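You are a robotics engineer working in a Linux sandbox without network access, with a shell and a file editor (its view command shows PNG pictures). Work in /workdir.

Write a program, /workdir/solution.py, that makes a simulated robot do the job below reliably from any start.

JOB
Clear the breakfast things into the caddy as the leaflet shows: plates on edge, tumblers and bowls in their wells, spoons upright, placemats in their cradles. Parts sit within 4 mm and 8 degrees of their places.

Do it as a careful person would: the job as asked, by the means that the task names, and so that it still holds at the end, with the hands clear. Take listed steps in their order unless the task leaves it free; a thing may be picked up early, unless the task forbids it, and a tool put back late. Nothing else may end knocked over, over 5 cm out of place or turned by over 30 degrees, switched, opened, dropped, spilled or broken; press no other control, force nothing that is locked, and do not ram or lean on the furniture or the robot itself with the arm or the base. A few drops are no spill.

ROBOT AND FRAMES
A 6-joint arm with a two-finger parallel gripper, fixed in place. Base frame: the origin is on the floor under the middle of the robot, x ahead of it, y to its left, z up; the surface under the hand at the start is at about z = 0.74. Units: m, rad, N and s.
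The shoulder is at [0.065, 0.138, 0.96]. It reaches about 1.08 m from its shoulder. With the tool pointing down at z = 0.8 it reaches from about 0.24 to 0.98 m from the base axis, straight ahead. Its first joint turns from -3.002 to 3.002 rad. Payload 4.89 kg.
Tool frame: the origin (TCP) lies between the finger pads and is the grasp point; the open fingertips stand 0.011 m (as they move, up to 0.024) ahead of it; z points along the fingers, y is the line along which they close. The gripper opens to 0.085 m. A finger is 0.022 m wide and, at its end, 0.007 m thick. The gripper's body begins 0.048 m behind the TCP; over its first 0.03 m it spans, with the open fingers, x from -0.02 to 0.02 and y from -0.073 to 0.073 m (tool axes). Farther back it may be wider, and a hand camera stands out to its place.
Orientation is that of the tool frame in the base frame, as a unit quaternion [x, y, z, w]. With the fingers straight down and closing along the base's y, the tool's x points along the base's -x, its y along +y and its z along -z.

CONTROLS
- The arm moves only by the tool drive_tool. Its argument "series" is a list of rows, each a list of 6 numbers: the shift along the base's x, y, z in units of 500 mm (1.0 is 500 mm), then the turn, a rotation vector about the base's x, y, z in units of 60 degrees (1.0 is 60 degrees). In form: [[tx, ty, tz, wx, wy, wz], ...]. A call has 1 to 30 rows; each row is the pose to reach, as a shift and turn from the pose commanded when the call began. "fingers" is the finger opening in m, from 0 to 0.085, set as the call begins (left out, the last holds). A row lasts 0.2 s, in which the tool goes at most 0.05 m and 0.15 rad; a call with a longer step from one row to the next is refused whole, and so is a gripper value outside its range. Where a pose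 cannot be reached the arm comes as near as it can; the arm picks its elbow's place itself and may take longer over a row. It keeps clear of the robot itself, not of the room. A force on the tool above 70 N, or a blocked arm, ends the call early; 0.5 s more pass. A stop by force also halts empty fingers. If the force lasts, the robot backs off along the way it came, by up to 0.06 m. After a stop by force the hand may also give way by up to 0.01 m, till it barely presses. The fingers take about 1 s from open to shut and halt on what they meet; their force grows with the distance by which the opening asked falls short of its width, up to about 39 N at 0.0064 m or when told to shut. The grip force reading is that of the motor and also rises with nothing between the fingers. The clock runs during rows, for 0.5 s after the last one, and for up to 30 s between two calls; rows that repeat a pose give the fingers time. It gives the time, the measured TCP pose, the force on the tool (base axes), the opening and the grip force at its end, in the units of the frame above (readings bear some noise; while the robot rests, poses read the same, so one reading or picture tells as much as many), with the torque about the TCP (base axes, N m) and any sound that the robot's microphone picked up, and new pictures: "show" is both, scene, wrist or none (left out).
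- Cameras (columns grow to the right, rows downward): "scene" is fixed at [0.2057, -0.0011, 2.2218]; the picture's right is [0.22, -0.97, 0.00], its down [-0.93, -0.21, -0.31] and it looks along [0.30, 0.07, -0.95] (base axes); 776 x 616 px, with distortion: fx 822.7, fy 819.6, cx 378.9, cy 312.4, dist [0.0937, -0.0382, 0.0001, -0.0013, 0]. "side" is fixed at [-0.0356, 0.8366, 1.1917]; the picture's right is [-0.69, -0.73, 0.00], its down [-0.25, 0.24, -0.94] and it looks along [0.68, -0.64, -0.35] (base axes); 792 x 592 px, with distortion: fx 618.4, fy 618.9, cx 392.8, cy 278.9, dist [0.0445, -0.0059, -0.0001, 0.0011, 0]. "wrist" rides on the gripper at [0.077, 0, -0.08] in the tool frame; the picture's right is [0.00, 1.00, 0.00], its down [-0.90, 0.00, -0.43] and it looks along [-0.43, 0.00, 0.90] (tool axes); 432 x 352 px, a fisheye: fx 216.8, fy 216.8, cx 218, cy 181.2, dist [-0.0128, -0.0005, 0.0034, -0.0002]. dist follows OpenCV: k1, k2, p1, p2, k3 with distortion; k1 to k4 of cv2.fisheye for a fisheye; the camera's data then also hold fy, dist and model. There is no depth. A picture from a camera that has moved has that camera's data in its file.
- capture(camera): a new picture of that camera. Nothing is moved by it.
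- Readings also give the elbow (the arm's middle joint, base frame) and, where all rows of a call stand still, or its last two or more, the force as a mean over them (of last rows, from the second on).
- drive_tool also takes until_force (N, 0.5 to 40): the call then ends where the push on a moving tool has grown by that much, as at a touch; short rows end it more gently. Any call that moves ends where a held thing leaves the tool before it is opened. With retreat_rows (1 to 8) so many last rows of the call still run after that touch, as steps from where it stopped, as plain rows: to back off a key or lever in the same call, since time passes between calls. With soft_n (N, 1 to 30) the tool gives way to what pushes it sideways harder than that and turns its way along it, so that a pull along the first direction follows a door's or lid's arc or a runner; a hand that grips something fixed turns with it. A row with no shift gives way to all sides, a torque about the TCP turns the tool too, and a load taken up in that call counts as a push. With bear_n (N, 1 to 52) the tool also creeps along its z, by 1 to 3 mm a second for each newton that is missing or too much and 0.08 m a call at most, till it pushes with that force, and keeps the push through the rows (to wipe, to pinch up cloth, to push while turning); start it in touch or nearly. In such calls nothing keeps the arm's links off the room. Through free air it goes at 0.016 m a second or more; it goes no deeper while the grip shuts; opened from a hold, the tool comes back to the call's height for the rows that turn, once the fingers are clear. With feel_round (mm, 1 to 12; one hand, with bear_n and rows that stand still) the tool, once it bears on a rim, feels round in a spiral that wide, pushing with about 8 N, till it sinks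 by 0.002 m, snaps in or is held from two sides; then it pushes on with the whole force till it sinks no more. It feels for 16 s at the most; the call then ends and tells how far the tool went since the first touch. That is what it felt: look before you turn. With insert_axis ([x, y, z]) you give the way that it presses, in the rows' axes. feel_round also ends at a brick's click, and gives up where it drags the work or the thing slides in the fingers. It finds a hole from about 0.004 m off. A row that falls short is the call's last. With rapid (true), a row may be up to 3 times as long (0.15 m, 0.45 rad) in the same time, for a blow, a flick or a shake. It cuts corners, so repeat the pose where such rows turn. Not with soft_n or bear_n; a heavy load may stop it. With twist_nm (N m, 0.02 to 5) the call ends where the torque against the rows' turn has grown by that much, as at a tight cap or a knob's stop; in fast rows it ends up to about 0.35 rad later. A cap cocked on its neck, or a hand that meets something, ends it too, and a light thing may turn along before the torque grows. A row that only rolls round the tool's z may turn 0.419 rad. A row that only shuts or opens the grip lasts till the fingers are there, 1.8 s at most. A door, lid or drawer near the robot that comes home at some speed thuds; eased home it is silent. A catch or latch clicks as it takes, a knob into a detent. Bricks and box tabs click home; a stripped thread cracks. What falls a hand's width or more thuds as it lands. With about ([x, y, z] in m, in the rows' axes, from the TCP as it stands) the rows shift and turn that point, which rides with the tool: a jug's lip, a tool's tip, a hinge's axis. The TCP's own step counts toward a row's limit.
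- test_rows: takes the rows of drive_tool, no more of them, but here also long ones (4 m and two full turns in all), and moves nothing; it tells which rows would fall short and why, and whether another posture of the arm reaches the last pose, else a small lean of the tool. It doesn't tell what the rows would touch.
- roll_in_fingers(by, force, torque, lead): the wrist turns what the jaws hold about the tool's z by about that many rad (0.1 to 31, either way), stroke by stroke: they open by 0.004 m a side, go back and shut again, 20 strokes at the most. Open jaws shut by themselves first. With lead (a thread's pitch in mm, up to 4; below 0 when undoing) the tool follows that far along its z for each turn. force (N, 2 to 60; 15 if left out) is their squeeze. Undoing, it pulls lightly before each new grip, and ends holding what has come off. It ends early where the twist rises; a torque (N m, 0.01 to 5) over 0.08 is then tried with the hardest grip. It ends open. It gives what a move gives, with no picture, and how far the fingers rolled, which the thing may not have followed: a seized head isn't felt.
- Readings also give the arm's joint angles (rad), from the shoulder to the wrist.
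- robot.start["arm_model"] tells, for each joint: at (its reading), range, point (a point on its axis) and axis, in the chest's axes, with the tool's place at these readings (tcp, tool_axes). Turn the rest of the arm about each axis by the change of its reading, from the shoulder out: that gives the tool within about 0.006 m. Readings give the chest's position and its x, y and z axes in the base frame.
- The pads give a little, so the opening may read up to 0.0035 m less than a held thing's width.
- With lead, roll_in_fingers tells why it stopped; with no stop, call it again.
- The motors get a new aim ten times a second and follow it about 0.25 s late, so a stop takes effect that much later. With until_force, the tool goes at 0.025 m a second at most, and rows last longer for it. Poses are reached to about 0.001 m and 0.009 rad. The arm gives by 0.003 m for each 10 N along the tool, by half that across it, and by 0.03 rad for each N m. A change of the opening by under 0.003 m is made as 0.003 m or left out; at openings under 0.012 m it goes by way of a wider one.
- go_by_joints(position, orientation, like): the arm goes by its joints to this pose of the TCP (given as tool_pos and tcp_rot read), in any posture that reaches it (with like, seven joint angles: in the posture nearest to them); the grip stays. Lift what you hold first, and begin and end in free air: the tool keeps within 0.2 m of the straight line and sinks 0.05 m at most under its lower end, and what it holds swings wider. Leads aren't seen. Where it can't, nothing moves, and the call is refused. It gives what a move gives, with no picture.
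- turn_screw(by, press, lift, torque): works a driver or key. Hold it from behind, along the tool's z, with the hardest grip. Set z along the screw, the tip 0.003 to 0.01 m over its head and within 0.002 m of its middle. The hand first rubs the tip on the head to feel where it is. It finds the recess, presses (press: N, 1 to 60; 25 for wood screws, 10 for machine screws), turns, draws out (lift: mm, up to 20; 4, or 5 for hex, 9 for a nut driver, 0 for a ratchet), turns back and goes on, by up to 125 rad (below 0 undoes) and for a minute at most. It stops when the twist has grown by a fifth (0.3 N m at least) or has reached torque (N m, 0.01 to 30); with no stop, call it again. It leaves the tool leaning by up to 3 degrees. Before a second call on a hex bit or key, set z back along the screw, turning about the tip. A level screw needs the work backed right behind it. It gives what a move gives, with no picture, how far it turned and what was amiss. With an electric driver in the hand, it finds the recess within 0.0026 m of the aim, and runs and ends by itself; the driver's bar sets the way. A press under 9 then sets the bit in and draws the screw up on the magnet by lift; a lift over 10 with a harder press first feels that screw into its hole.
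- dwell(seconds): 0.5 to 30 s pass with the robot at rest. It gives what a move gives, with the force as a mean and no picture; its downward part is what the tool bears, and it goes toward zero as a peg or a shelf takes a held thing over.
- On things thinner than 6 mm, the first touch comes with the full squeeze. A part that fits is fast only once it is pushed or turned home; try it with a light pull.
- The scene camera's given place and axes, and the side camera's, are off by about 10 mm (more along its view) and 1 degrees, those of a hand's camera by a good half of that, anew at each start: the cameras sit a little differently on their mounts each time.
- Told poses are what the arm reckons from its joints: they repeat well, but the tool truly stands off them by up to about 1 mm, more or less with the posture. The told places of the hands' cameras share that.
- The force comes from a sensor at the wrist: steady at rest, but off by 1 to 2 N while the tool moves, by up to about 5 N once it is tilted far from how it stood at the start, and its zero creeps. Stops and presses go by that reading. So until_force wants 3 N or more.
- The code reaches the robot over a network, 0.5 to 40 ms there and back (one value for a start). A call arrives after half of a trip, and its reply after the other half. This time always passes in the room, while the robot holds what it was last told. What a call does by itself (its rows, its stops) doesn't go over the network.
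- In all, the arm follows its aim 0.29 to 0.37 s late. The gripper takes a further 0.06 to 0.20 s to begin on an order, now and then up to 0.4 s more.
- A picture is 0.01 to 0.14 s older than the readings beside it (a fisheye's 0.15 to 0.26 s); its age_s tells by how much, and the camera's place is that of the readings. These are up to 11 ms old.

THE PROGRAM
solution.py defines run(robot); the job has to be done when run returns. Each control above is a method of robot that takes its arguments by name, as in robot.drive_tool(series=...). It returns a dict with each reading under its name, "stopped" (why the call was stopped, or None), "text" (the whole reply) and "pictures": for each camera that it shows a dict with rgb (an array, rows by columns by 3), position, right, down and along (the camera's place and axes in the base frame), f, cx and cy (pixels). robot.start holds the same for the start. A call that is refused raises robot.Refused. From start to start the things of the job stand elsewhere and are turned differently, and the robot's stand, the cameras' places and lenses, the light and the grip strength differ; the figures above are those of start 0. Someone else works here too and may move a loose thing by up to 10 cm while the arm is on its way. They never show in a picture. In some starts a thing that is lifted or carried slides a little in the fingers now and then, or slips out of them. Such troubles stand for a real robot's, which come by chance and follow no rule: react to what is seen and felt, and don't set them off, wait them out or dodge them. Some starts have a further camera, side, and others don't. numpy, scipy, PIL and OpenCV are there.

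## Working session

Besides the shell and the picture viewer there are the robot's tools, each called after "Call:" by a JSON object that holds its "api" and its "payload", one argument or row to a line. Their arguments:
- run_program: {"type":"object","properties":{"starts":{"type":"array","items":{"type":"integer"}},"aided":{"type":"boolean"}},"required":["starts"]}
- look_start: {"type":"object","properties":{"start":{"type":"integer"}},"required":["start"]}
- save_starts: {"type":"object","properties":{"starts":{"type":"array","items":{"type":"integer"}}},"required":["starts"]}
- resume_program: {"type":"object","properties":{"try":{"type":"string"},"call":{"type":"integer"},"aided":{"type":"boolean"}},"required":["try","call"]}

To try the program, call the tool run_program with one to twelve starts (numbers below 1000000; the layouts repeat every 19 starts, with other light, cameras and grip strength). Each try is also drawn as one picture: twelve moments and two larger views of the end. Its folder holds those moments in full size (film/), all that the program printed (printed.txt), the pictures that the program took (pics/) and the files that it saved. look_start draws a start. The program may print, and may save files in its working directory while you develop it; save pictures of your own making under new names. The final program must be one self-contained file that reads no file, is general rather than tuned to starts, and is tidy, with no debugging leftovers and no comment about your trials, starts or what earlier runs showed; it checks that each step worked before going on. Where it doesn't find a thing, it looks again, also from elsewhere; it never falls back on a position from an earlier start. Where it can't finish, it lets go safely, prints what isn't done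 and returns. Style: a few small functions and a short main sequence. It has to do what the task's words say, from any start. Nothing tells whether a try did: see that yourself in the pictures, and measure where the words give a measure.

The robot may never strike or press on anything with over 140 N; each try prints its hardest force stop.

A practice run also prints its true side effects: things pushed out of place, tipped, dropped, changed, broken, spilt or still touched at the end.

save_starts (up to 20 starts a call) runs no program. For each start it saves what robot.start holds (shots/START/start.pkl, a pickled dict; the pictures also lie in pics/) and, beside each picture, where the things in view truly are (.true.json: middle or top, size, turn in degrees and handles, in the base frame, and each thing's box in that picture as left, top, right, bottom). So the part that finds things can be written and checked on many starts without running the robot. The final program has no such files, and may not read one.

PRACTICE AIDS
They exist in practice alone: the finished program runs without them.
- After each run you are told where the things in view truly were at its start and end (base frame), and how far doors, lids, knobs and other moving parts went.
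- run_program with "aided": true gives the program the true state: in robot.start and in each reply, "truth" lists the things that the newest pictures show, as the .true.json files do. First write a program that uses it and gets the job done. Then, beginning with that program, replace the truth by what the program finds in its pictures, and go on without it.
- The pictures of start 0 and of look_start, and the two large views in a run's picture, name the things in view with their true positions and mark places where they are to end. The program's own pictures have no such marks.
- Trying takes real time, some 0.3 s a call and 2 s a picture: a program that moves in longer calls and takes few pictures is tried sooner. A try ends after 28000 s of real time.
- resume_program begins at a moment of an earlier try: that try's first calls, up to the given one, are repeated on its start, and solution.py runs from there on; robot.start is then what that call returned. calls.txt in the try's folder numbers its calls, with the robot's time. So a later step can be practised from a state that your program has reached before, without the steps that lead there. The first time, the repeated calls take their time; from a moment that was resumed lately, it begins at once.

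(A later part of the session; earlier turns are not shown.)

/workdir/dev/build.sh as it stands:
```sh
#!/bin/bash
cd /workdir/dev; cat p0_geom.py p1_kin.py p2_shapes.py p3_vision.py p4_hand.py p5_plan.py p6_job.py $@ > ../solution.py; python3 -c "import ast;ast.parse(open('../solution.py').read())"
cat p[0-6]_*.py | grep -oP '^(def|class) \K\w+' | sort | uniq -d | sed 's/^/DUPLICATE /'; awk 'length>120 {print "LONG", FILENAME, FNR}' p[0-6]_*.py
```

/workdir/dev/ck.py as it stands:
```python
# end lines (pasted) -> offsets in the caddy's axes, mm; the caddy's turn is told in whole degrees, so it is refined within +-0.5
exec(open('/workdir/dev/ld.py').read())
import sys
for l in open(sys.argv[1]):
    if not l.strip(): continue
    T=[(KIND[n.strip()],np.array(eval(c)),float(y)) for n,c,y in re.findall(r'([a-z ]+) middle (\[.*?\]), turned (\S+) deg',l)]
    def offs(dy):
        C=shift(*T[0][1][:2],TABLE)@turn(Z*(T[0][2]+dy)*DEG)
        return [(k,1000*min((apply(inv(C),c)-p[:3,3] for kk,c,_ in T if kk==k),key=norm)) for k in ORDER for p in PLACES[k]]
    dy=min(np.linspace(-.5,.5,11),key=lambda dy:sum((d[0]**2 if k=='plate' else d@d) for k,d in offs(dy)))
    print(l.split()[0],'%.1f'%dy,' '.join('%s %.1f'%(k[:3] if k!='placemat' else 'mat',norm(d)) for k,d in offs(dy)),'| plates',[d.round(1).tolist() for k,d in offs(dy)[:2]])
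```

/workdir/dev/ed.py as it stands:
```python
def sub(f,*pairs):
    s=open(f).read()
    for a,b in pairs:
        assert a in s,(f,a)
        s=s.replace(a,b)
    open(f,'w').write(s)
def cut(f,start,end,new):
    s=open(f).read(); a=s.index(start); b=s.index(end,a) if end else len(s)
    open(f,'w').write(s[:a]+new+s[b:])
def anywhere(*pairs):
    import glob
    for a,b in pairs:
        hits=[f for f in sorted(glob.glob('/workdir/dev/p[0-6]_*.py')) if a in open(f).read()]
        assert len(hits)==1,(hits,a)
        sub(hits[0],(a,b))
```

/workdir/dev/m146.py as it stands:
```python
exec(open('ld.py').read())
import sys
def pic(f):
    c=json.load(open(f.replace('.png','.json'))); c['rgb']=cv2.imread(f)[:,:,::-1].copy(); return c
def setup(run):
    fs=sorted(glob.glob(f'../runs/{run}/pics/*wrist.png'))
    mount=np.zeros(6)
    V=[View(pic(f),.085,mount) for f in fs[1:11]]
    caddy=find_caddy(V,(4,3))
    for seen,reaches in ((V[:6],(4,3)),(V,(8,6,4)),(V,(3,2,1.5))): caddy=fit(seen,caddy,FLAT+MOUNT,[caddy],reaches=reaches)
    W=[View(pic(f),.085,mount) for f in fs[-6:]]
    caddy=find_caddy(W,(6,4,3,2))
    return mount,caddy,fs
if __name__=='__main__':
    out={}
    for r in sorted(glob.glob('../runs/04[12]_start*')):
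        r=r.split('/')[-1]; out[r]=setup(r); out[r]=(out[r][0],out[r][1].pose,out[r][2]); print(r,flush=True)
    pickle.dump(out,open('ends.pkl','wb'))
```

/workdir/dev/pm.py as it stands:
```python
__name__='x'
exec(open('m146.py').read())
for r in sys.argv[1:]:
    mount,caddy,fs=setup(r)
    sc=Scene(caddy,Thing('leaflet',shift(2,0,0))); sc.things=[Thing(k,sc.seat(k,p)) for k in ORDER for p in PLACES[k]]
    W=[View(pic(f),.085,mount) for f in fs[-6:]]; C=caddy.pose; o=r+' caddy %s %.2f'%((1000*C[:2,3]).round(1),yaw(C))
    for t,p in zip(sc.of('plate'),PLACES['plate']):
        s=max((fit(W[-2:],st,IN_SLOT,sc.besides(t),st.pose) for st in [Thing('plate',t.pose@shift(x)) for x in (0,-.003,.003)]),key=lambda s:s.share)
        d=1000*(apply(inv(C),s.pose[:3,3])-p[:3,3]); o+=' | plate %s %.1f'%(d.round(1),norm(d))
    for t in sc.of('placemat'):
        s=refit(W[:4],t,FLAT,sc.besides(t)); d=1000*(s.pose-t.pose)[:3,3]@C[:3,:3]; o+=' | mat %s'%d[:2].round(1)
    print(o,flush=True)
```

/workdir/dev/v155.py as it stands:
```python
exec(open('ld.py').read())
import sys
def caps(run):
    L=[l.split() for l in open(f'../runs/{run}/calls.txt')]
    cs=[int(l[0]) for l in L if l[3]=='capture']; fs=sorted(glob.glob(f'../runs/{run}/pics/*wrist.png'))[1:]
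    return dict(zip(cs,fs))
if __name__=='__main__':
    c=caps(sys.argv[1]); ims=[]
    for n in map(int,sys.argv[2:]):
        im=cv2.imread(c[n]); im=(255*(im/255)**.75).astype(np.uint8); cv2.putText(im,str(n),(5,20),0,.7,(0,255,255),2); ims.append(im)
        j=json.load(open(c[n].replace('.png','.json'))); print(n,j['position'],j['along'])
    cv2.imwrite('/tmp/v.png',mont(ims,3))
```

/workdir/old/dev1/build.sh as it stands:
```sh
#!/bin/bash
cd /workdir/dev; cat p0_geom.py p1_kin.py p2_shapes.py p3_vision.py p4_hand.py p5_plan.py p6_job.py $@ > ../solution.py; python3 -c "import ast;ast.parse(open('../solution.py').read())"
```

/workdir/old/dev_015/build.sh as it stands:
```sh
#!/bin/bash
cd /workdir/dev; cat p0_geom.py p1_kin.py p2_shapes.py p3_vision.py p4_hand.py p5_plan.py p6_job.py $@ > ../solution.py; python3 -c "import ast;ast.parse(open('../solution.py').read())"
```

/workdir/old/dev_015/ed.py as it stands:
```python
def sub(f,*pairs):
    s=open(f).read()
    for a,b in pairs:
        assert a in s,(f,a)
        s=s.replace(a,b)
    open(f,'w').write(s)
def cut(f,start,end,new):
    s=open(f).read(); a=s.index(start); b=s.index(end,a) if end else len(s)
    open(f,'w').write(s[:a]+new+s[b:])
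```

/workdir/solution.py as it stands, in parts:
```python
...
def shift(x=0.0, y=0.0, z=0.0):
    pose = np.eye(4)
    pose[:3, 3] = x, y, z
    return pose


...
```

```bash
cd /workdir/dev; sed -n 42,92p p5_plan.py; python3 pm.py 056_start179 056_start164 056_start166 056_start167 056_start168
```

```text
                for lean in (0, 12, 24)]
    if kind == "spoon":  # slanted, so that the handle stands out toward the camera
        return [(inv(LYING) @ shift(-0.004, 0, -0.005) @ slanted(40) @ shift(0.011, 0, -tip), 0)]
    return [(inv(LYING) @ shift(0.02) @ slanted(-lean) @ shift(z=0.011 - tip), lean) for lean in (0, 15, 30)]


def sideways(kind, lean, down=0.0):
    """A grip just below a cup's rim, or farther down, for a cup that has toppled."""
    return shift(z=(0.024 if kind == "tumbler" else 0.016) - down) @ slanted(lean)


def fetching_grips(kind):
    """Grips in which a thing that lies awkwardly can be fetched, to be laid ready on the table."""
    usual = [(grip @ flip, drawback) for grip, drawback in grips(kind) for flip in FLIPS]
    if kind == "placemat":
        return [(shift(z=along) @ backed(grip, by), drawback + 2000 * along + 10000 * by)
                for (grip, drawback), along, by in product(usual, (0, 0.035), (0, 0.006))]
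    if kind != "spoon":
        downs = {"tumbler": (0, 0.02), "bowl": (0,)}.get(kind, ())
        return usual + [(sideways(kind, lean * s, down), lean + 2000 * down)
                        for lean, s, down in product(range(45, 121, 15), (-1, 1), downs)]
    holds, tips = [], [(x, y, fingertips(0.02)) for x in (-0.011, 0.011) for y in (-0.017, 0.017)]
    slants = [*product((0, -20, 20, -40, 40, -52, 52), (0, -10, 10)), *product((0, -20, 20), (-16, 16, -22, 22))]
    for (lean, roll), flip in product(slants, FLIPS):
        tool = slanted(lean, roll) @ shift(0.011 * np.clip(lean / 30, -1, 1), 0, -fingertips(0.02)) @ flip
        tool = backed(tool, (-0.0055 - apply(tool, tips)[:, 2].min()) / -tool[2, 2])
        holds += [(inv(LYING) @ shift(along - 0.006) @ tool, abs(lean) / 2 + roll ** 2 / 4 - 200 * along)
                  for along in ((0, -0.026, -0.052) if abs(roll) <= 10 else (0,))]
    return holds


def approaches(kind, grip, fetching):
    """How the hand may be turned about a thing that it takes: the turn, the opening, the drawback."""
    ways = [(spin, opening[kind], drawback) for spin in TAKE_SPINS[kind]
            for opening, drawback in ((WIDE, 0), (NARROW, 50))]
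    if kind == "spoon" and fetching:  # closing fingers swing or push it into line
        pads = shift(z=apply(grip, 0.012 * Z)[2])
        ways += [(pads @ turn(X * skew * DEG) @ inv(pads), 0.02 + 0.0005 * abs(skew), 4 * abs(skew))
                 for skew in (-25, -15, 15, 25)]
        ways += [(shift(y=aside), 0.02, 70) for aside in (-0.004, 0.004)]
    return ways


def access(tool, opening, things):
    """How good a tool pose is, together with the straight approach to it."""
    return min(merit(backed(tool, by), opening, things) for by in (0, 0.02, 0.045, 0.07))


def alike(a, b):
    """Whether two tool poses make much the same grasp."""
    return norm((a - b)[:3, 3]) < 0.02 and a[:3, 2] @ b[:3, 2] > 0.985 and abs(a[:3, 1] @ b[:3, 1]) > 0.9
056_start179 caddy [558.2 -29.3] 14.56 | plate [ 0.9  3.4 -0. ] 3.5 | plate [1.2 2.6 0. ] 2.9 | mat [-3.4  0.8] | mat [0.  0.5]
056_start164 caddy [731.2  69.5] -87.80 | plate [-1.2  3.1 -0. ] 3.3 | plate [ 0.1  3.7 -0. ] 3.7 | mat [-1.2  1.6] | mat [-0.2  1.1]
056_start166 caddy [657.6  69.4] -89.97 | plate [ 0.3  3.6 -0. ] 3.6 | plate [-0.2  3.6 -0. ] 3.7 | mat [1.1 0.4] | mat [0.4 0. ]
056_start167 caddy [707.9  79.7] -94.59 | plate [ 0.4  3.8 -0. ] 3.9 | plate [-0.   3.5 -0. ] 3.5 | mat [-2.2  1.9] | mat [-0.5 -1.9]
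056_start168 caddy [606.2 122.6] -91.96 | plate [-1.  3.  0.] 3.2 | plate [-0.8  3.   0. ] 3.1 | mat [-2.1  0.7] | mat [ 0.4 -0.2]
```

```bash
cd /workdir/dev; for f in snug.py rackstat.py rk4.py; do echo "--- $f"; head -40 $f; done; python3 ck.py e050.txt; python3 ck.py e047.txt | cut -c1-230
```

```text
--- snug.py


SNUG = [shift()]
VARIANTS = {"A": (0, 0), "B": (0.0027, 0), "C": (0.0035, 0.008)}


def deliver(hand, scene, thing, load, goal):
    far = norm((thing.pose - goal)[:3, 3]) > 0.012
    hover = shift(z=HOVER[load.kind] if far else 0.004)
    hand.move(shift(z=0.011 if far else 0.004) @ hand.pose, pace=0.006)
    if far:
        check_grip(hand, load)
        for stop in lining_up(scene, thing, goal) + [hover @ goal]:
            hand.travel(stop @ inv(load.pose), scene.besides(), load)
    view = check_grip(hand, load)
    aim = goal @ inv(load.pose)
    hand.move(hover @ aim)
    if goal[2, 2] < 0.5:
        aim = goal @ SNUG[0] @ inv(load.pose)
    short = hand.feel(shift(z=-0.002) @ aim, pace=0.0014)
    r = hand.robot.dwell(seconds=0.5)
    print("   set short %.1f force %s" % (1000 * short, (np.array(r["force"]) @ scene.caddy.pose[:3, :3]).round(1)))
    if short > 0.02 or not holds(hand, load.kind):
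        hand.move(hover @ aim)
        raise Setback(f"the {load.kind} did not go in")
    return short


def run(robot):
    hand = Hand(robot)
    scene = explore(hand)
    back, front = PLACES["plate"]
    rng = np.random.default_rng(int(1e7 * abs(hand.mount[0])))

    def say(tag):
        check_rack(hand, scene)
        C = scene.caddy.pose
        out = []
        for t in scene.of("plate"):
            if t.aspect == "racked":
--- rackstat.py
__name__='x'
exec(open('m146.py').read()); exec(open('v155.py').read())
def series(run):
    mount,caddy,fs=setup(run); c=caps(run); C=caddy.pose
    sc=Scene(caddy,Thing('leaflet',shift(2,0,0))); ks=sorted(c); P={k:pic(c[k]) for k in ks}
    at={k:apply(inv(C),np.array(P[k]['position'])) for k in ks}
    pairs=[(a,b) for a,b in zip(ks,ks[1:]) if norm(at[a]-(-.086,-.026,.317))<.012 and norm(at[b]-(-.086,-.057,.317))<.012 and a>26]
    o=run+' yaw %d'%yaw(C); last=None
    for g in pairs:
        W=[View(P[k],.085,mount) for k in g]
        sc.things=[]; r=[]
        for p in PLACES['plate'][::-1]:
            seat=sc.seat('plate',p)
            s=max((fit(W,st,IN_SLOT,sc.besides(),st.pose) for st in [Thing('plate',seat@shift(x)) for x in (0,-.006,.006)]),key=lambda s:s.share)
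            if s.share>.25: sc.things.append(s); d=1000*(apply(inv(C),s.pose[:3,3])-p[:3,3]); r.insert(0,(d[0],d[1]))
            else: r.insert(0,None)
        txt=' '.join('--' if d is None else '%.1f,%.1f'%d for d in r)
        v=np.array([(99,99) if d is None else d for d in r])
        if last is None or np.abs(v-last).max()>.45: o+=' | %d: '%g[0]+txt
        last=v
    print(o,flush=True)
for r in sys.argv[1:]: series(r.split('/')[-1])
--- rk4.py
exec(open('/workdir/dev/ld.py').read())
import itertools,sys
from multiprocessing import Pool
def fr(views,seat,screens,lee,rolls):
    starts=[seat@shift(r) for r in rolls]
    s=max((fit(views,Thing('plate',p),lee,screens,p) for p in starts),key=lambda s:s.share)
    d=inv(seat)@s.pose
    return s.share,1000*d[0,3],rotvec(d)[0]/DEG
VAR=[((.005,0,.0005,0,.005,0),(0,)),((.005,0,.001,.02,.005,0),(0,)),((.005,0,.001,.02,.005,0),(0,-.006,.006,-.012,.012)),((.005,0,.0005,.005,.005,0),(0,-.006,.006,-.012,.012))]
def job(run):
    log=load(run); res=[]
    for i in range(len(log)-1):
        if not log[i]['known'] or log[i]['by']!='tour': continue
        K=[Thing(k,p) for k,p in log[i]['known']]; C=K[0]
        isg=lambda i,y:abs(log[i]['tool_pos'][2]-TABLE-.237)<.003 and norm(apply(inv(C.pose),log[i]['tool_pos'])[:2]-(-.085,y))<.004
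        if not(isg(i,.05) and isg(i+1,.02)): continue
        T=[t for j in(i,i+1) for t in log[j]['truth'] or [] if t['name']=='breakfast plate']
        c=[t for j in(i,i+1) for t in log[j]['truth'] or [] if t['name']=='clearing caddy'][0]
        for n,place in enumerate(PLACES['plate']):
            seat=C.pose@place@PLATE_LEAN
            occ=[t for t in T if norm(np.array(t['centre'])-seat[:3,3])<.012]
            scr=[k for k in K if not(k.kind=='plate' and norm((k.pose-seat)[:3,3])<.015)]
            V=[view(log[j]) for j in(i,i+1)]
            tx=1000*((np.array(occ[0]['centre'])-c['centre'])@C.pose[:3,0]+.085) if occ else 0
            res.append((run,i,n,occ[0]['tilt'] if occ else 0,tx,[fr(V,seat,scr,*v) for v in VAR]+[fr(V,seat@shift(.009),scr,*VAR[2])]))
    return res
runs=[r.split('/')[-2] for r in sorted(glob.glob('/workdir/runs/03*/log.pkl'))]
with Pool(2) as p: R=[r for x in p.map(job,runs) for r in x]
F=[r for r in R if r[3]]; E=[r for r in R if not r[3]]
for v in range(5):
    A=np.array([r[5][v] for r in F]); tx=np.array([r[4] for r in F]); ti=np.array([r[3] for r in F]); e=A[:,1]-tx+(9 if v==4 else 0)
    print(v,len(F),'share min %.2f'%A[:,0].min(),'empty max %.2f'%max(r[5][v][0] for r in E),'x err mean %.2f sd %.2f max %.1f'%(e.mean(),e.std(),abs(e).max()),'lean@87 %.1f+-%.1f  @>88 %.1f+-%.1f'%(A[ti==87,2].mean(),A[ti==87,2].std(),A[ti>88,2].mean(),A[ti>88,2].std()))
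A0=np.array([r[5][0] for r in F]);A2=np.array([r[5][2] for r in F]); print('0 vs 2',np.percentile(abs(A0[:,1]-A2[:,1]),[50,90,100]))
177 -0.3 pla 3.7 pla 3.9 tum 0.6 tum 0.5 bow 1.8 bow 0.7 spo 0.8 spo 1.6 mat 1.1 mat 0.8 | plates [[0.3, 3.6, -0.8], [-1.1, 3.7, -0.8]]
159 -0.5 pla 2.8 pla 2.7 tum 2.0 tum 1.7 bow 1.7 bow 1.1 spo 0.9 spo 1.0 mat 0.8 mat 2.2 | plates [[-0.8, 2.6, -0.8], [0.1, 2.6, -0.8]]
160 -0.1 pla 5.0 pla 3.5 tum 0.9 tum 2.0 bow 0.6 bow 0.7 spo 1.2 spo 2.0 mat 3.0 mat 1.2 | plates [[-3.8, 3.1, -0.8], [-0.9, 3.3, -0.8]]
161 -0.4 pla 3.7 pla 2.7 tum 0.6 tum 0.3 bow 1.8 bow 0.6 spo 0.9 spo 0.8 mat 0.9 mat 0.9 | plates [[-0.1, 3.6, -0.8], [-0.6, 2.6, -0.8]]
162 0.0 pla 3.8 pla 3.1 tum 1.8 tum 1.3 bow 0.2 bow 1.4 spo 0.8 spo 0.9 mat 1.2 mat 0.6 | plates [[0.8, 3.6, -0.8], [-1.4, 2.7, -0.8]]
163 0.3 pla 3.4 pla 3.3 tum 0.8 tum 2.2 bow 1.0 bow 0.7 spo 1.3 spo 0.6 mat 0.6 mat 1.0 | plates [[-1.3, 3.1, -0.8], [0.7, 3.1, -0.8]]
147 -0.1 pla 2.7 pla 2.7 tum 1.4 tum 1.5 bow 0.6 bow 1.3 spo 0.9 spo 1.9 mat 2.1 mat 2.2 | plates [[0.8, 2.5, -0.8], [0.9, 2.5, -0.8]]
148 0.3 pla 3.1 pla 3.4 tum 0.3 tum 0.8 bow 1.8 bow 1.2 spo 1.7 spo 0.5 mat 2.3 mat 0.6 | plates [[-0.2, 3.0, -0.8], [1.4, 3.0, -0.8]]
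149 0.2 pla 3.1 pla 3.1 tum 1.6 tum 0.5 bow 1.1 bow 1.3 spo 0.4 spo 1.7 mat 0.9 mat 0.6 | plates [[-0.5, 3.0, -0.8], [0.5, 3.0, -0.8]]
150 -0.2 pla 2.6 pla 4.2 tum 0.9 tum 0.8 bow 0.7 bow 2.0 spo 0.9 spo 0.5 mat 1.4 mat 1.2 | plates [[0.9, 2.3, -0.8], [2.1, 3.5, -0.8]]
151 -0.2 pla 3.3 pla 3.2 tum 0.6 tum 1.4 bow 0.4 bow 1.2 spo 1.0 spo 1.2 mat 1.7 mat 0.6 | plates [[0.8, 3.1, -0.8], [0.5, 3.0, -0.8]]
165 -0.1 pla 2.6 pla 2.6 tum 1.4 tum 1.5 bow 0.5 bow 0.7 spo 1.4 spo 0.6 mat 3.0 mat 1.1 | plates [[-0.2, 2.5, -0.8], [-0.1, 2.5, -0.8]]
```

```bash
cd /workdir/dev; cat > /tmp/e.py <<'E'
exec(open('/workdir/dev/ed.py').read())
anywhere(("""    if kind == "placemat":
        return [(shift(z=along) @ backed""","""    if kind == "placemat":  # also farther from its middle, and less deep
        return [(shift(z=along) @ backed"""))
E
python3 /tmp/e.py; ./build.sh; cp ../solution.py ../old/solution_060.py; mkdir -p ../old/src060; cp p[0-6]_*.py ../old/src060/; grep -c harness ../solution.py; wc -l ../solution.py
```

```text
0
1164 ../solution.py
```

Call:
{"api": "run_program", "payload": {
  "starts": [172,175,182,184,187,188]
}}

```text
start 172: the program ran to its end; ended at 707 s after 294 calls; force stops 0; side effects: none; picture: runs/060_start172/film.png
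truly, at the start (base frame, m): clearing caddy middle [0.641, 0.028, 0.784], turned -90.0 degrees; breakfast plate middle [0.561, 0.326, 0.75], turned -89.0 degrees; steel curry bowl middle [0.725, 0.28, 0.759], turned -84.0 degrees; steel tumbler middle [0.572, 0.569, 0.782], turned -26.0 degrees; breakfast spoon middle [0.945, 0.208, 0.746], turned 71.0 degrees; rolled placemat middle [0.615, 0.47, 0.757], turned 0.0 degrees; breakfast plate middle [0.575, -0.285, 0.75], turned -20.0 degrees; steel curry bowl middle [0.735, -0.235, 0.759], turned -90.0 degrees; steel tumbler middle [0.749, -0.356, 0.782], turned -95.0 degrees; breakfast spoon middle [0.815, -0.296, 0.746], turned -94.0 degrees; rolled placemat middle [0.739, -0.453, 0.757], turned -7.0 degrees
truly, at the end (base frame, m): clearing caddy middle [0.641, 0.028, 0.784], turned -90.0 degrees; breakfast plate middle [0.749, 0.113, 0.841], turned -91.0 degrees; steel curry bowl middle [0.657, -0.03, 0.771], turned -25.0 degrees; steel tumbler middle [0.735, -0.029, 0.794], turned -26.0 degrees; breakfast spoon middle [0.647, 0.151, 0.824], turned 11.0 degrees; rolled placemat middle [0.535, 0.026, 0.769], turned -89.0 degrees; breakfast plate middle [0.717, 0.113, 0.841], turned 90.0 degrees; steel curry bowl middle [0.658, -0.109, 0.771], turned -93.0 degrees; steel tumbler middle [0.735, -0.106, 0.794], turned -96.0 degrees; breakfast spoon middle [0.649, 0.072, 0.824], turned 7.0 degrees; rolled placemat middle [0.588, 0.027, 0.769], turned 91.0 degrees

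start 175: the program ran to its end; ended at 720 s after 307 calls; force stops 0; side effects: none; picture: runs/060_start175/film.png
truly, at the start (base frame, m): clearing caddy middle [0.71, 0.182, 0.784], turned -90.0 degrees; breakfast plate middle [0.636, 0.469, 0.75], turned -89.0 degrees; steel curry bowl middle [0.95, 0.258, 0.759], turned 8.0 degrees; steel tumbler middle [0.607, 0.711, 0.782], turned 129.0 degrees; breakfast spoon middle [0.955, 0.448, 0.746], turned 71.0 degrees; rolled placemat middle [0.648, 0.622, 0.757], turned 1.0 degrees; breakfast plate middle [0.625, -0.135, 0.75], turned -20.0 degrees; steel curry bowl middle [0.795, -0.088, 0.759], turned -88.0 degrees; steel tumbler middle [0.784, -0.199, 0.782], turned -95.0 degrees; breakfast spoon middle [0.881, -0.133, 0.746], turned -92.0 degrees; rolled placemat middle [0.708, -0.312, 0.757], turned 4.0 degrees
truly, at the end (base frame, m): clearing caddy middle [0.71, 0.182, 0.784], turned -90.0 degrees; breakfast plate middle [0.819, 0.267, 0.841], turned 93.0 degrees; steel curry bowl middle [0.726, 0.123, 0.771], turned -23.0 degrees; steel tumbler middle [0.805, 0.123, 0.794], turned 128.0 degrees; breakfast spoon middle [0.718, 0.306, 0.824], turned 9.0 degrees; rolled placemat middle [0.604, 0.181, 0.769], turned 90.0 degrees; breakfast plate middle [0.787, 0.267, 0.841], turned 86.0 degrees; steel curry bowl middle [0.728, 0.044, 0.771], turned -88.0 degrees; steel tumbler middle [0.804, 0.046, 0.794], turned -88.0 degrees; breakfast spoon middle [0.717, 0.226, 0.825], turned -180.0 degrees; rolled placemat middle [0.658, 0.184, 0.769], turned 91.0 degrees

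start 182: the program ran to its end; ended at 759 s after 310 calls; force stops 0; side effects: none; picture: runs/060_start182/film.png
truly, at the start (base frame, m): clearing caddy middle [0.492, 0.082, 0.784], turned 88.0 degrees; breakfast plate middle [0.447, 0.383, 0.75], turned -91.0 degrees; steel curry bowl middle [0.864, 0.373, 0.759], turned -126.0 degrees; steel tumbler middle [0.601, 0.369, 0.782], turned -94.0 degrees; breakfast spoon middle [0.757, 0.298, 0.746], turned 95.0 degrees; rolled placemat middle [0.551, 0.54, 0.757], turned -6.0 degrees; breakfast plate middle [0.466, -0.216, 0.75], turned -6.0 degrees; steel curry bowl middle [0.634, -0.164, 0.759], turned -97.0 degrees; steel tumbler middle [0.636, -0.302, 0.782], turned -87.0 degrees; breakfast spoon middle [0.715, -0.217, 0.746], turned -88.0 degrees; rolled placemat middle [0.496, -0.421, 0.757], turned 19.0 degrees
truly, at the end (base frame, m): clearing caddy middle [0.492, 0.082, 0.784], turned 88.0 degrees; breakfast plate middle [0.412, 0.0, 0.841], turned -90.0 degrees; steel curry bowl middle [0.481, 0.218, 0.771], turned -128.0 degrees; steel tumbler middle [0.402, 0.219, 0.794], turned -95.0 degrees; breakfast spoon middle [0.483, 0.038, 0.825], turned 178.0 degrees; rolled placemat middle [0.545, 0.079, 0.769], turned -91.0 degrees; breakfast plate middle [0.38, -0.001, 0.841], turned -85.0 degrees; steel curry bowl middle [0.478, 0.14, 0.771], turned -100.0 degrees; steel tumbler middle [0.399, 0.141, 0.794], turned -95.0 degrees; breakfast spoon middle [0.481, -0.042, 0.824], turned -173.0 degrees; rolled placemat middle [0.598, 0.079, 0.769], turned 88.0 degrees

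start 184: the program ran to its end; ended at 783 s after 329 calls; force stops 0; side effects: none; picture: runs/060_start184/film.png
truly, at the start (base frame, m): clearing caddy middle [0.758, 0.07, 0.784], turned -90.0 degrees; breakfast plate middle [0.681, 0.365, 0.75], turned -5.0 degrees; steel curry bowl middle [0.958, 0.169, 0.759], turned 167.0 degrees; steel tumbler middle [0.838, 0.352, 0.782], turned -114.0 degrees; breakfast spoon middle [0.95, 0.364, 0.746], turned 123.0 degrees; rolled placemat middle [0.831, 0.529, 0.757], turned 12.0 degrees; breakfast plate middle [0.675, -0.235, 0.75], turned -20.0 degrees; steel curry bowl middle [0.841, -0.213, 0.759], turned -91.0 degrees; steel tumbler middle [0.846, -0.325, 0.782], turned -91.0 degrees; breakfast spoon middle [0.949, -0.204, 0.746], turned -84.0 degrees; rolled placemat middle [0.769, -0.406, 0.757], turned -2.0 degrees
truly, at the end (base frame, m): clearing caddy middle [0.758, 0.07, 0.784], turned -90.0 degrees; breakfast plate middle [0.867, 0.155, 0.841], turned -91.0 degrees; steel curry bowl middle [0.773, 0.013, 0.771], turned 107.0 degrees; steel tumbler middle [0.851, 0.011, 0.794], turned -100.0 degrees; breakfast spoon middle [0.764, 0.194, 0.824], turned 9.0 degrees; rolled placemat middle [0.652, 0.07, 0.769], turned 91.0 degrees; breakfast plate middle [0.835, 0.156, 0.841], turned 86.0 degrees; steel curry bowl middle [0.773, -0.067, 0.771], turned -86.0 degrees; steel tumbler middle [0.852, -0.067, 0.794], turned -91.0 degrees; breakfast spoon middle [0.764, 0.114, 0.824], turned 5.0 degrees; rolled placemat middle [0.704, 0.071, 0.769], turned 90.0 degrees

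start 187: the program ran to its end; ended at 723 s after 314 calls; force stops 0; side effects: none; picture: runs/060_start187/film.png
truly, at the start (base frame, m): clearing caddy middle [0.605, 0.122, 0.784], turned -92.0 degrees; breakfast plate middle [0.52, 0.423, 0.75], turned -97.0 degrees; steel curry bowl middle [0.68, 0.37, 0.759], turned -14.0 degrees; steel tumbler middle [0.818, 0.23, 0.782], turned 78.0 degrees; breakfast spoon middle [0.855, 0.383, 0.746], turned 97.0 degrees; rolled placemat middle [0.598, 0.593, 0.757], turned -11.0 degrees; breakfast plate middle [0.514, -0.181, 0.75], turned 83.0 degrees; steel curry bowl middle [0.681, -0.146, 0.759], turned -94.0 degrees; steel tumbler middle [0.669, -0.235, 0.782], turned -89.0 degrees; breakfast spoon middle [0.785, -0.18, 0.746], turned -83.0 degrees; rolled placemat middle [0.604, -0.337, 0.757], turned -6.0 degrees
truly, at the end (base frame, m): clearing caddy middle [0.605, 0.122, 0.784], turned -92.0 degrees; breakfast plate middle [0.718, 0.204, 0.841], turned -93.0 degrees; steel curry bowl middle [0.62, 0.064, 0.771], turned 27.0 degrees; steel tumbler middle [0.698, 0.06, 0.794], turned 53.0 degrees; breakfast spoon middle [0.617, 0.246, 0.824], turned 8.0 degrees; rolled placemat middle [0.499, 0.125, 0.769], turned -91.0 degrees; breakfast plate middle [0.686, 0.205, 0.841], turned -88.0 degrees; steel curry bowl middle [0.617, -0.015, 0.771], turned -94.0 degrees; steel tumbler middle [0.695, -0.017, 0.794], turned -89.0 degrees; breakfast spoon middle [0.616, 0.167, 0.824], turned 106.0 degrees; rolled placemat middle [0.553, 0.124, 0.769], turned 88.0 degrees

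start 188: the program ran to its end; ended at 769 s after 335 calls; force stops 0; side effects: none; picture: runs/060_start188/film.png
truly, at the start (base frame, m): clearing caddy middle [0.626, 0.039, 0.784], turned -169.0 degrees; breakfast plate middle [0.51, 0.325, 0.75], turned -92.0 degrees; steel curry bowl middle [0.681, 0.32, 0.759], turned -85.0 degrees; steel tumbler middle [0.572, 0.549, 0.782], turned 22.0 degrees; breakfast spoon middle [0.826, 0.298, 0.746], turned 62.0 degrees; rolled placemat middle [0.575, 0.462, 0.757], turned 0.0 degrees; breakfast plate middle [0.524, -0.302, 0.75], turned -90.0 degrees; steel curry bowl middle [0.689, -0.204, 0.759], turned -91.0 degrees; steel tumbler middle [0.673, -0.349, 0.782], turned -58.0 degrees; breakfast spoon middle [0.801, -0.312, 0.746], turned -89.0 degrees; rolled placemat middle [0.591, -0.458, 0.757], turned -10.0 degrees
truly, at the end (base frame, m): clearing caddy middle [0.626, 0.039, 0.784], turned -169.0 degrees; breakfast plate middle [0.729, -0.053, 0.841], turned -161.0 degrees; steel curry bowl middle [0.572, 0.012, 0.771], turned -90.0 degrees; steel tumbler middle [0.587, -0.065, 0.794], turned 21.0 degrees; breakfast spoon middle [0.748, 0.055, 0.824], turned -70.0 degrees; rolled placemat middle [0.607, 0.142, 0.769], turned 11.0 degrees; breakfast plate middle [0.723, -0.021, 0.841], turned 7.0 degrees; steel curry bowl middle [0.495, -0.002, 0.771], turned -92.0 degrees; steel tumbler middle [0.508, -0.08, 0.794], turned -64.0 degrees; breakfast spoon middle [0.67, 0.04, 0.824], turned -70.0 degrees; rolled placemat middle [0.616, 0.091, 0.769], turned 11.0 degrees; leaflet middle [0.945, -0.053, 0.873], turned -88.0 degrees
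```

```bash
cd /workdir/dev; cat > e060.txt <<'E'
172 : clearing caddy middle [0.641, 0.028, 0.784], turned -90.0 degrees; breakfast plate middle [0.749, 0.113, 0.841], turned -91.0 degrees; steel curry bowl middle [0.657, -0.03, 0.771], turned -25.0 degrees; steel tumbler middle [0.735, -0.029, 0.794], turned -26.0 degrees; breakfast spoon middle [0.647, 0.151, 0.824], turned 11.0 degrees; rolled placemat middle [0.535, 0.026, 0.769], turned -89.0 degrees; breakfast plate middle [0.717, 0.113, 0.841], turned 90.0 degrees; steel curry bowl middle [0.658, -0.109, 0.771], turned -93.0 degrees; steel tumbler middle [0.735, -0.106, 0.794], turned -96.0 degrees; breakfast spoon middle [0.649, 0.072, 0.824], turned 7.0 degrees; rolled placemat middle [0.588, 0.027, 0.769], turned 91.0 degrees
175 : clearing caddy middle [0.71, 0.182, 0.784], turned -90.0 degrees; breakfast plate middle [0.819, 0.267, 0.841], turned 93.0 degrees; steel curry bowl middle [0.726, 0.123, 0.771], turned -23.0 degrees; steel tumbler middle [0.805, 0.123, 0.794], turned 128.0 degrees; breakfast spoon middle [0.718, 0.306, 0.824], turned 9.0 degrees; rolled placemat middle [0.604, 0.181, 0.769], turned 90.0 degrees; breakfast plate middle [0.787, 0.267, 0.841], turned 86.0 degrees; steel curry bowl middle [0.728, 0.044, 0.771], turned -88.0 degrees; steel tumbler middle [0.804, 0.046, 0.794], turned -88.0 degrees; breakfast spoon middle [0.717, 0.226, 0.825], turned -180.0 degrees; rolled placemat middle [0.658, 0.184, 0.769], turned 91.0 degrees
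182 : clearing caddy middle [0.492, 0.082, 0.784], turned 88.0 degrees; breakfast plate middle [0.412, 0.0, 0.841], turned -90.0 degrees; steel curry bowl middle [0.481, 0.218, 0.771], turned -128.0 degrees; steel tumbler middle [0.402, 0.219, 0.794], turned -95.0 degrees; breakfast spoon middle [0.483, 0.038, 0.825], turned 178.0 degrees; rolled placemat middle [0.545, 0.079, 0.769], turned -91.0 degrees; breakfast plate middle [0.38, -0.001, 0.841], turned -85.0 degrees; steel curry bowl middle [0.478, 0.14, 0.771], turned -100.0 degrees; steel tumbler middle [0.399, 0.141, 0.794], turned -95.0 degrees; breakfast spoon middle [0.481, -0.042, 0.824], turned -173.0 degrees; rolled placemat middle [0.598, 0.079, 0.769], turned 88.0 degrees
184 : clearing caddy middle [0.758, 0.07, 0.784], turned -90.0 degrees; breakfast plate middle [0.867, 0.155, 0.841], turned -91.0 degrees; steel curry bowl middle [0.773, 0.013, 0.771], turned 107.0 degrees; steel tumbler middle [0.851, 0.011, 0.794], turned -100.0 degrees; breakfast spoon middle [0.764, 0.194, 0.824], turned 9.0 degrees; rolled placemat middle [0.652, 0.07, 0.769], turned 91.0 degrees; breakfast plate middle [0.835, 0.156, 0.841], turned 86.0 degrees; steel curry bowl middle [0.773, -0.067, 0.771], turned -86.0 degrees; steel tumbler middle [0.852, -0.067, 0.794], turned -91.0 degrees; breakfast spoon middle [0.764, 0.114, 0.824], turned 5.0 degrees; rolled placemat middle [0.704, 0.071, 0.769], turned 90.0 degrees
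187 : clearing caddy middle [0.605, 0.122, 0.784], turned -92.0 degrees; breakfast plate middle [0.718, 0.204, 0.841], turned -93.0 degrees; steel curry bowl middle [0.62, 0.064, 0.771], turned 27.0 degrees; steel tumbler middle [0.698, 0.06, 0.794], turned 53.0 degrees; breakfast spoon middle [0.617, 0.246, 0.824], turned 8.0 degrees; rolled placemat middle [0.499, 0.125, 0.769], turned -91.0 degrees; breakfast plate middle [0.686, 0.205, 0.841], turned -88.0 degrees; steel curry bowl middle [0.617, -0.015, 0.771], turned -94.0 degrees; steel tumbler middle [0.695, -0.017, 0.794], turned -89.0 degrees; breakfast spoon middle [0.616, 0.167, 0.824], turned 106.0 degrees; rolled placemat middle [0.553, 0.124, 0.769], turned 88.0 degrees
188 : clearing caddy middle [0.626, 0.039, 0.784], turned -169.0 degrees; breakfast plate middle [0.729, -0.053, 0.841], turned -161.0 degrees; steel curry bowl middle [0.572, 0.012, 0.771], turned -90.0 degrees; steel tumbler middle [0.587, -0.065, 0.794], turned 21.0 degrees; breakfast spoon middle [0.748, 0.055, 0.824], turned -70.0 degrees; rolled placemat middle [0.607, 0.142, 0.769], turned 11.0 degrees; breakfast plate middle [0.723, -0.021, 0.841], turned 7.0 degrees; steel curry bowl middle [0.495, -0.002, 0.771], turned -92.0 degrees; steel tumbler middle [0.508, -0.08, 0.794], turned -64.0 degrees; breakfast spoon middle [0.67, 0.04, 0.824], turned -70.0 degrees; rolled placemat middle [0.616, 0.091, 0.769], turned 11.0 degrees
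E
python3 ck.py e060.txt; wc -c ../runs/060_*/printed.txt
```

```text
172 0.4 pla 2.5 pla 2.4 tum 0.5 tum 1.9 bow 0.8 bow 0.8 spo 1.6 spo 1.4 mat 1.1 mat 1.3 | plates [[0.8, 2.2, -0.8], [0.5, 2.2, -0.8]]
175 0.0 pla 2.7 pla 2.7 tum 1.8 tum 0.4 bow 1.5 bow 2.6 spo 1.1 spo 0.9 mat 2.7 mat 1.1 | plates [[-0.0, 2.6, -0.8], [-0.0, 2.6, -0.8]]
182 0.4 pla 3.5 pla 3.5 tum 1.3 tum 1.9 bow 0.4 bow 1.4 spo 0.6 spo 1.0 mat 1.7 mat 0.5 | plates [[-1.1, 3.2, -0.8], [0.8, 3.3, -0.8]]
184 -0.1 pla 2.6 pla 2.8 tum 1.6 tum 0.7 bow 1.1 bow 1.0 spo 1.4 spo 1.3 mat 1.0 mat 0.5 | plates [[-0.2, 2.5, -0.8], [-1.1, 2.4, -0.8]]
187 0.2 pla 4.1 pla 4.1 tum 1.8 tum 0.5 bow 0.8 bow 0.4 spo 1.1 spo 2.6 mat 1.8 mat 0.6 | plates [[-0.5, 4.0, -0.8], [-0.5, 4.0, -0.8]]
188 -0.4 pla 3.2 pla 2.6 tum 1.1 tum 2.0 bow 0.8 bow 0.3 spo 1.7 spo 1.1 mat 0.9 mat 1.0 | plates [[0.7, 3.0, -0.8], [0.7, 2.4, -0.8]]
0 ../runs/060_start172/printed.txt
0 ../runs/060_start175/printed.txt
0 ../runs/060_start182/printed.txt
0 ../runs/060_start184/printed.txt
0 ../runs/060_start187/printed.txt
0 ../runs/060_start188/printed.txt
0 total
```

Call:
{"api": "run_program", "payload": {
  "starts": [157,170,171,173,174,176]
}}

```text
start 157: the program ran to its end; ended at 786 s after 350 calls; force stops 0; side effects: none; picture: runs/061_start157/film.png
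truly, at the start (base frame, m): clearing caddy middle [0.608, 0.12, 0.784], turned -90.0 degrees; breakfast plate middle [0.491, 0.422, 0.75], turned -7.0 degrees; steel curry bowl middle [0.852, 0.259, 0.759], turned 87.0 degrees; steel tumbler middle [0.692, 0.423, 0.782], turned -82.0 degrees; breakfast spoon middle [0.788, 0.44, 0.746], turned 119.0 degrees; rolled placemat middle [0.548, 0.598, 0.757], turned 3.0 degrees; breakfast plate middle [0.525, -0.185, 0.75], turned -20.0 degrees; steel curry bowl middle [0.692, -0.142, 0.759], turned -94.0 degrees; steel tumbler middle [0.692, -0.24, 0.782], turned -69.0 degrees; breakfast spoon middle [0.774, -0.204, 0.746], turned -95.0 degrees; rolled placemat middle [0.575, -0.349, 0.757], turned -1.0 degrees
truly, at the end (base frame, m): clearing caddy middle [0.608, 0.12, 0.784], turned -90.0 degrees; breakfast plate middle [0.717, 0.206, 0.841], turned 82.0 degrees; steel curry bowl middle [0.625, 0.062, 0.771], turned 129.0 degrees; steel tumbler middle [0.702, 0.062, 0.794], turned -81.0 degrees; breakfast spoon middle [0.616, 0.244, 0.824], turned 9.0 degrees; rolled placemat middle [0.502, 0.122, 0.769], turned 90.0 degrees; breakfast plate middle [0.685, 0.205, 0.841], turned 85.0 degrees; steel curry bowl middle [0.624, -0.016, 0.771], turned -91.0 degrees; steel tumbler middle [0.703, -0.016, 0.794], turned -72.0 degrees; breakfast spoon middle [0.615, 0.165, 0.824], turned -1.0 degrees; rolled placemat middle [0.555, 0.122, 0.769], turned 90.0 degrees; leaflet middle [0.931, -0.026, 0.873], turned -86.0 degrees
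Looking again: the tumbler has been moved
Looking again: the placemat may not be where it was put

start 170: the program ran to its end; ended at 731 s after 310 calls; force stops 0; side effects: none; picture: runs/061_start170/film.png
truly, at the start (base frame, m): clearing caddy middle [0.623, 0.131, 0.784], turned -93.0 degrees; breakfast plate middle [0.525, 0.425, 0.75], turned -90.0 degrees; steel curry bowl middle [0.684, 0.414, 0.759], turned -9.0 degrees; steel tumbler middle [0.838, 0.401, 0.782], turned 64.0 degrees; breakfast spoon middle [0.765, 0.435, 0.746], turned 90.0 degrees; rolled placemat middle [0.554, 0.591, 0.757], turned 0.0 degrees; breakfast plate middle [0.525, -0.185, 0.75], turned -20.0 degrees; steel curry bowl middle [0.685, -0.135, 0.759], turned -90.0 degrees; steel tumbler middle [0.693, -0.248, 0.782], turned -86.0 degrees; breakfast spoon middle [0.758, -0.239, 0.746], turned -92.0 degrees; rolled placemat middle [0.598, -0.38, 0.757], turned 12.0 degrees
truly, at the end (base frame, m): clearing caddy middle [0.623, 0.131, 0.784], turned -93.0 degrees; breakfast plate middle [0.737, 0.211, 0.841], turned -95.0 degrees; steel curry bowl middle [0.636, 0.073, 0.771], turned -14.0 degrees; steel tumbler middle [0.716, 0.07, 0.794], turned 71.0 degrees; breakfast spoon middle [0.636, 0.255, 0.824], turned 5.0 degrees; rolled placemat middle [0.518, 0.138, 0.769], turned 87.0 degrees; breakfast plate middle [0.705, 0.212, 0.841], turned 83.0 degrees; steel curry bowl middle [0.631, -0.007, 0.771], turned -100.0 degrees; steel tumbler middle [0.709, -0.01, 0.794], turned -89.0 degrees; breakfast spoon middle [0.634, 0.176, 0.824], turned 1.0 degrees; rolled placemat middle [0.571, 0.133, 0.769], turned 87.0 degrees
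Looking again: the tumbler may not be where it was put

start 171: the program ran to its end; ended at 720 s after 304 calls; force stops 0; side effects: none; picture: runs/061_start171/film.png
truly, at the start (base frame, m): clearing caddy middle [0.636, 0.168, 0.784], turned 175.0 degrees; breakfast plate middle [0.582, 0.428, 0.75], turned -86.0 degrees; steel curry bowl middle [0.924, 0.411, 0.759], turned 92.0 degrees; steel tumbler middle [0.727, 0.485, 0.782], turned -95.0 degrees; breakfast spoon middle [0.838, 0.447, 0.746], turned 76.0 degrees; rolled placemat middle [0.709, 0.597, 0.757], turned -6.0 degrees; breakfast plate middle [0.551, -0.155, 0.75], turned -119.0 degrees; steel curry bowl middle [0.734, -0.141, 0.759], turned -106.0 degrees; steel tumbler middle [0.816, -0.04, 0.782], turned -40.0 degrees; breakfast spoon middle [0.836, -0.219, 0.746], turned -101.0 degrees; rolled placemat middle [0.628, -0.357, 0.757], turned 10.0 degrees
truly, at the end (base frame, m): clearing caddy middle [0.636, 0.168, 0.784], turned 175.0 degrees; breakfast plate middle [0.715, 0.084, 0.841], turned 179.0 degrees; steel curry bowl middle [0.578, 0.159, 0.771], turned 22.0 degrees; steel tumbler middle [0.492, 0.086, 0.794], turned -105.0 degrees; breakfast spoon middle [0.681, 0.158, 0.824], turned -86.0 degrees; rolled placemat middle [0.642, 0.221, 0.769], turned -5.0 degrees; breakfast plate middle [0.713, 0.052, 0.841], turned -168.0 degrees; steel curry bowl middle [0.5, 0.164, 0.771], turned -110.0 degrees; steel tumbler middle [0.572, 0.08, 0.794], turned -47.0 degrees; breakfast spoon middle [0.76, 0.149, 0.824], turned -86.0 degrees; rolled placemat middle [0.647, 0.273, 0.769], turned -5.0 degrees; leaflet middle [0.998, 0.002, 0.873], turned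 -85.0 degrees

start 173: the program ran to its end; ended at 741 s after 312 calls; force stops 0; side effects: none; picture: runs/061_start173/film.png
truly, at the start (base frame, m): clearing caddy middle [0.635, 0.035, 0.784], turned -89.0 degrees; breakfast plate middle [0.572, 0.329, 0.75], turned -90.0 degrees; steel curry bowl middle [0.914, 0.113, 0.759], turned 147.0 degrees; steel tumbler middle [0.877, 0.294, 0.782], turned -168.0 degrees; breakfast spoon middle [0.753, 0.343, 0.746], turned 112.0 degrees; rolled placemat middle [0.73, 0.512, 0.757], turned 6.0 degrees; breakfast plate middle [0.575, -0.285, 0.75], turned -20.0 degrees; steel curry bowl middle [0.735, -0.235, 0.759], turned -90.0 degrees; steel tumbler middle [0.744, -0.356, 0.782], turned -87.0 degrees; breakfast spoon middle [0.821, -0.201, 0.746], turned -75.0 degrees; rolled placemat middle [0.653, -0.433, 0.757], turned 0.0 degrees
truly, at the end (base frame, m): clearing caddy middle [0.635, 0.035, 0.784], turned -89.0 degrees; breakfast plate middle [0.742, 0.123, 0.841], turned -89.0 degrees; steel curry bowl middle [0.651, -0.022, 0.771], turned 150.0 degrees; steel tumbler middle [0.73, -0.022, 0.794], turned -163.0 degrees; breakfast spoon middle [0.639, 0.159, 0.824], turned 11.0 degrees; rolled placemat middle [0.529, 0.032, 0.769], turned 91.0 degrees; breakfast plate middle [0.711, 0.122, 0.841], turned 93.0 degrees; steel curry bowl middle [0.654, -0.101, 0.771], turned -86.0 degrees; steel tumbler middle [0.73, -0.098, 0.794], turned -85.0 degrees; breakfast spoon middle [0.642, 0.079, 0.825], turned 1.0 degrees; rolled placemat middle [0.582, 0.035, 0.769], turned 91.0 degrees
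Looking again: stopped in row 7: the held thing left the tool; the commanded pose is now the measured one

start 174: the program ran to its end; ended at 975 s after 425 calls; force stops 0; side effects: none; picture: runs/061_start174/film.png
truly, at the start (base frame, m): clearing caddy middle [0.723, 0.024, 0.784], turned -91.0 degrees; breakfast plate middle [0.657, 0.325, 0.75], turned -83.0 degrees; steel curry bowl middle [0.825, 0.315, 0.759], turned -34.0 degrees; steel tumbler middle [0.916, 0.191, 0.782], turned -162.0 degrees; breakfast spoon middle [1.023, 0.259, 0.746], turned 105.0 degrees; rolled placemat middle [0.805, 0.513, 0.757], turned -6.0 degrees; breakfast plate middle [0.675, -0.285, 0.75], turned -20.0 degrees; steel curry bowl middle [0.839, -0.214, 0.759], turned -86.0 degrees; steel tumbler middle [0.841, -0.371, 0.782], turned -104.0 degrees; breakfast spoon middle [0.933, -0.259, 0.746], turned -110.0 degrees; rolled placemat middle [0.755, -0.482, 0.757], turned 14.0 degrees
truly, at the end (base frame, m): clearing caddy middle [0.724, 0.024, 0.784], turned -91.0 degrees; breakfast plate middle [0.834, 0.107, 0.841], turned -88.0 degrees; steel curry bowl middle [0.739, -0.033, 0.771], turned -37.0 degrees; steel tumbler middle [0.817, -0.034, 0.794], turned 153.0 degrees; breakfast spoon middle [0.733, 0.148, 0.824], turned 8.0 degrees; rolled placemat middle [0.617, 0.023, 0.77], turned -91.0 degrees; breakfast plate middle [0.802, 0.108, 0.841], turned -90.0 degrees; steel curry bowl middle [0.738, -0.112, 0.771], turned -98.0 degrees; steel tumbler middle [0.815, -0.113, 0.794], turned -110.0 degrees; breakfast spoon middle [0.732, 0.07, 0.824], turned -6.0 degrees; rolled placemat middle [0.67, 0.026, 0.769], turned 89.0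 degrees
Looking again: the fingers did not get hold of the plate
Looking again: the fingers did not get hold of the placemat

start 176: the program ran to its end; ended at 747 s after 323 calls; force stops 0; side effects: none; picture: runs/061_start176/film.png
truly, at the start (base frame, m): clearing caddy middle [0.608, 0.12, 0.784], turned -90.0 degrees; breakfast plate middle [0.491, 0.422, 0.75], turned -7.0 degrees; steel curry bowl middle [0.852, 0.259, 0.759], turned 87.0 degrees; steel tumbler middle [0.692, 0.423, 0.782], turned -82.0 degrees; breakfast spoon middle [0.788, 0.44, 0.746], turned 119.0 degrees; rolled placemat middle [0.548, 0.598, 0.757], turned 3.0 degrees; breakfast plate middle [0.525, -0.185, 0.75], turned -20.0 degrees; steel curry bowl middle [0.692, -0.142, 0.759], turned -94.0 degrees; steel tumbler middle [0.692, -0.24, 0.782], turned -69.0 degrees; breakfast spoon middle [0.774, -0.204, 0.746], turned -95.0 degrees; rolled placemat middle [0.575, -0.349, 0.757], turned -1.0 degrees
truly, at the end (base frame, m): clearing caddy middle [0.608, 0.12, 0.784], turned -90.0 degrees; breakfast plate middle [0.717, 0.205, 0.841], turned 84.0 degrees; steel curry bowl middle [0.623, 0.062, 0.771], turned 117.0 degrees; steel tumbler middle [0.702, 0.061, 0.794], turned -81.0 degrees; breakfast spoon middle [0.615, 0.244, 0.824], turned 8.0 degrees; rolled placemat middle [0.503, 0.12, 0.769], turned 90.0 degrees; breakfast plate middle [0.685, 0.205, 0.841], turned 84.0 degrees; steel curry bowl middle [0.624, -0.017, 0.771], turned -91.0 degrees; steel tumbler middle [0.701, -0.016, 0.794], turned -72.0 degrees; breakfast spoon middle [0.616, 0.165, 0.824], turned 5.0 degrees; rolled placemat middle [0.555, 0.122, 0.769], turned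 90.0 degrees; leaflet middle [0.931, -0.026, 0.873], turned -86.0 degrees
Looking again: the tumbler is not where it was
```

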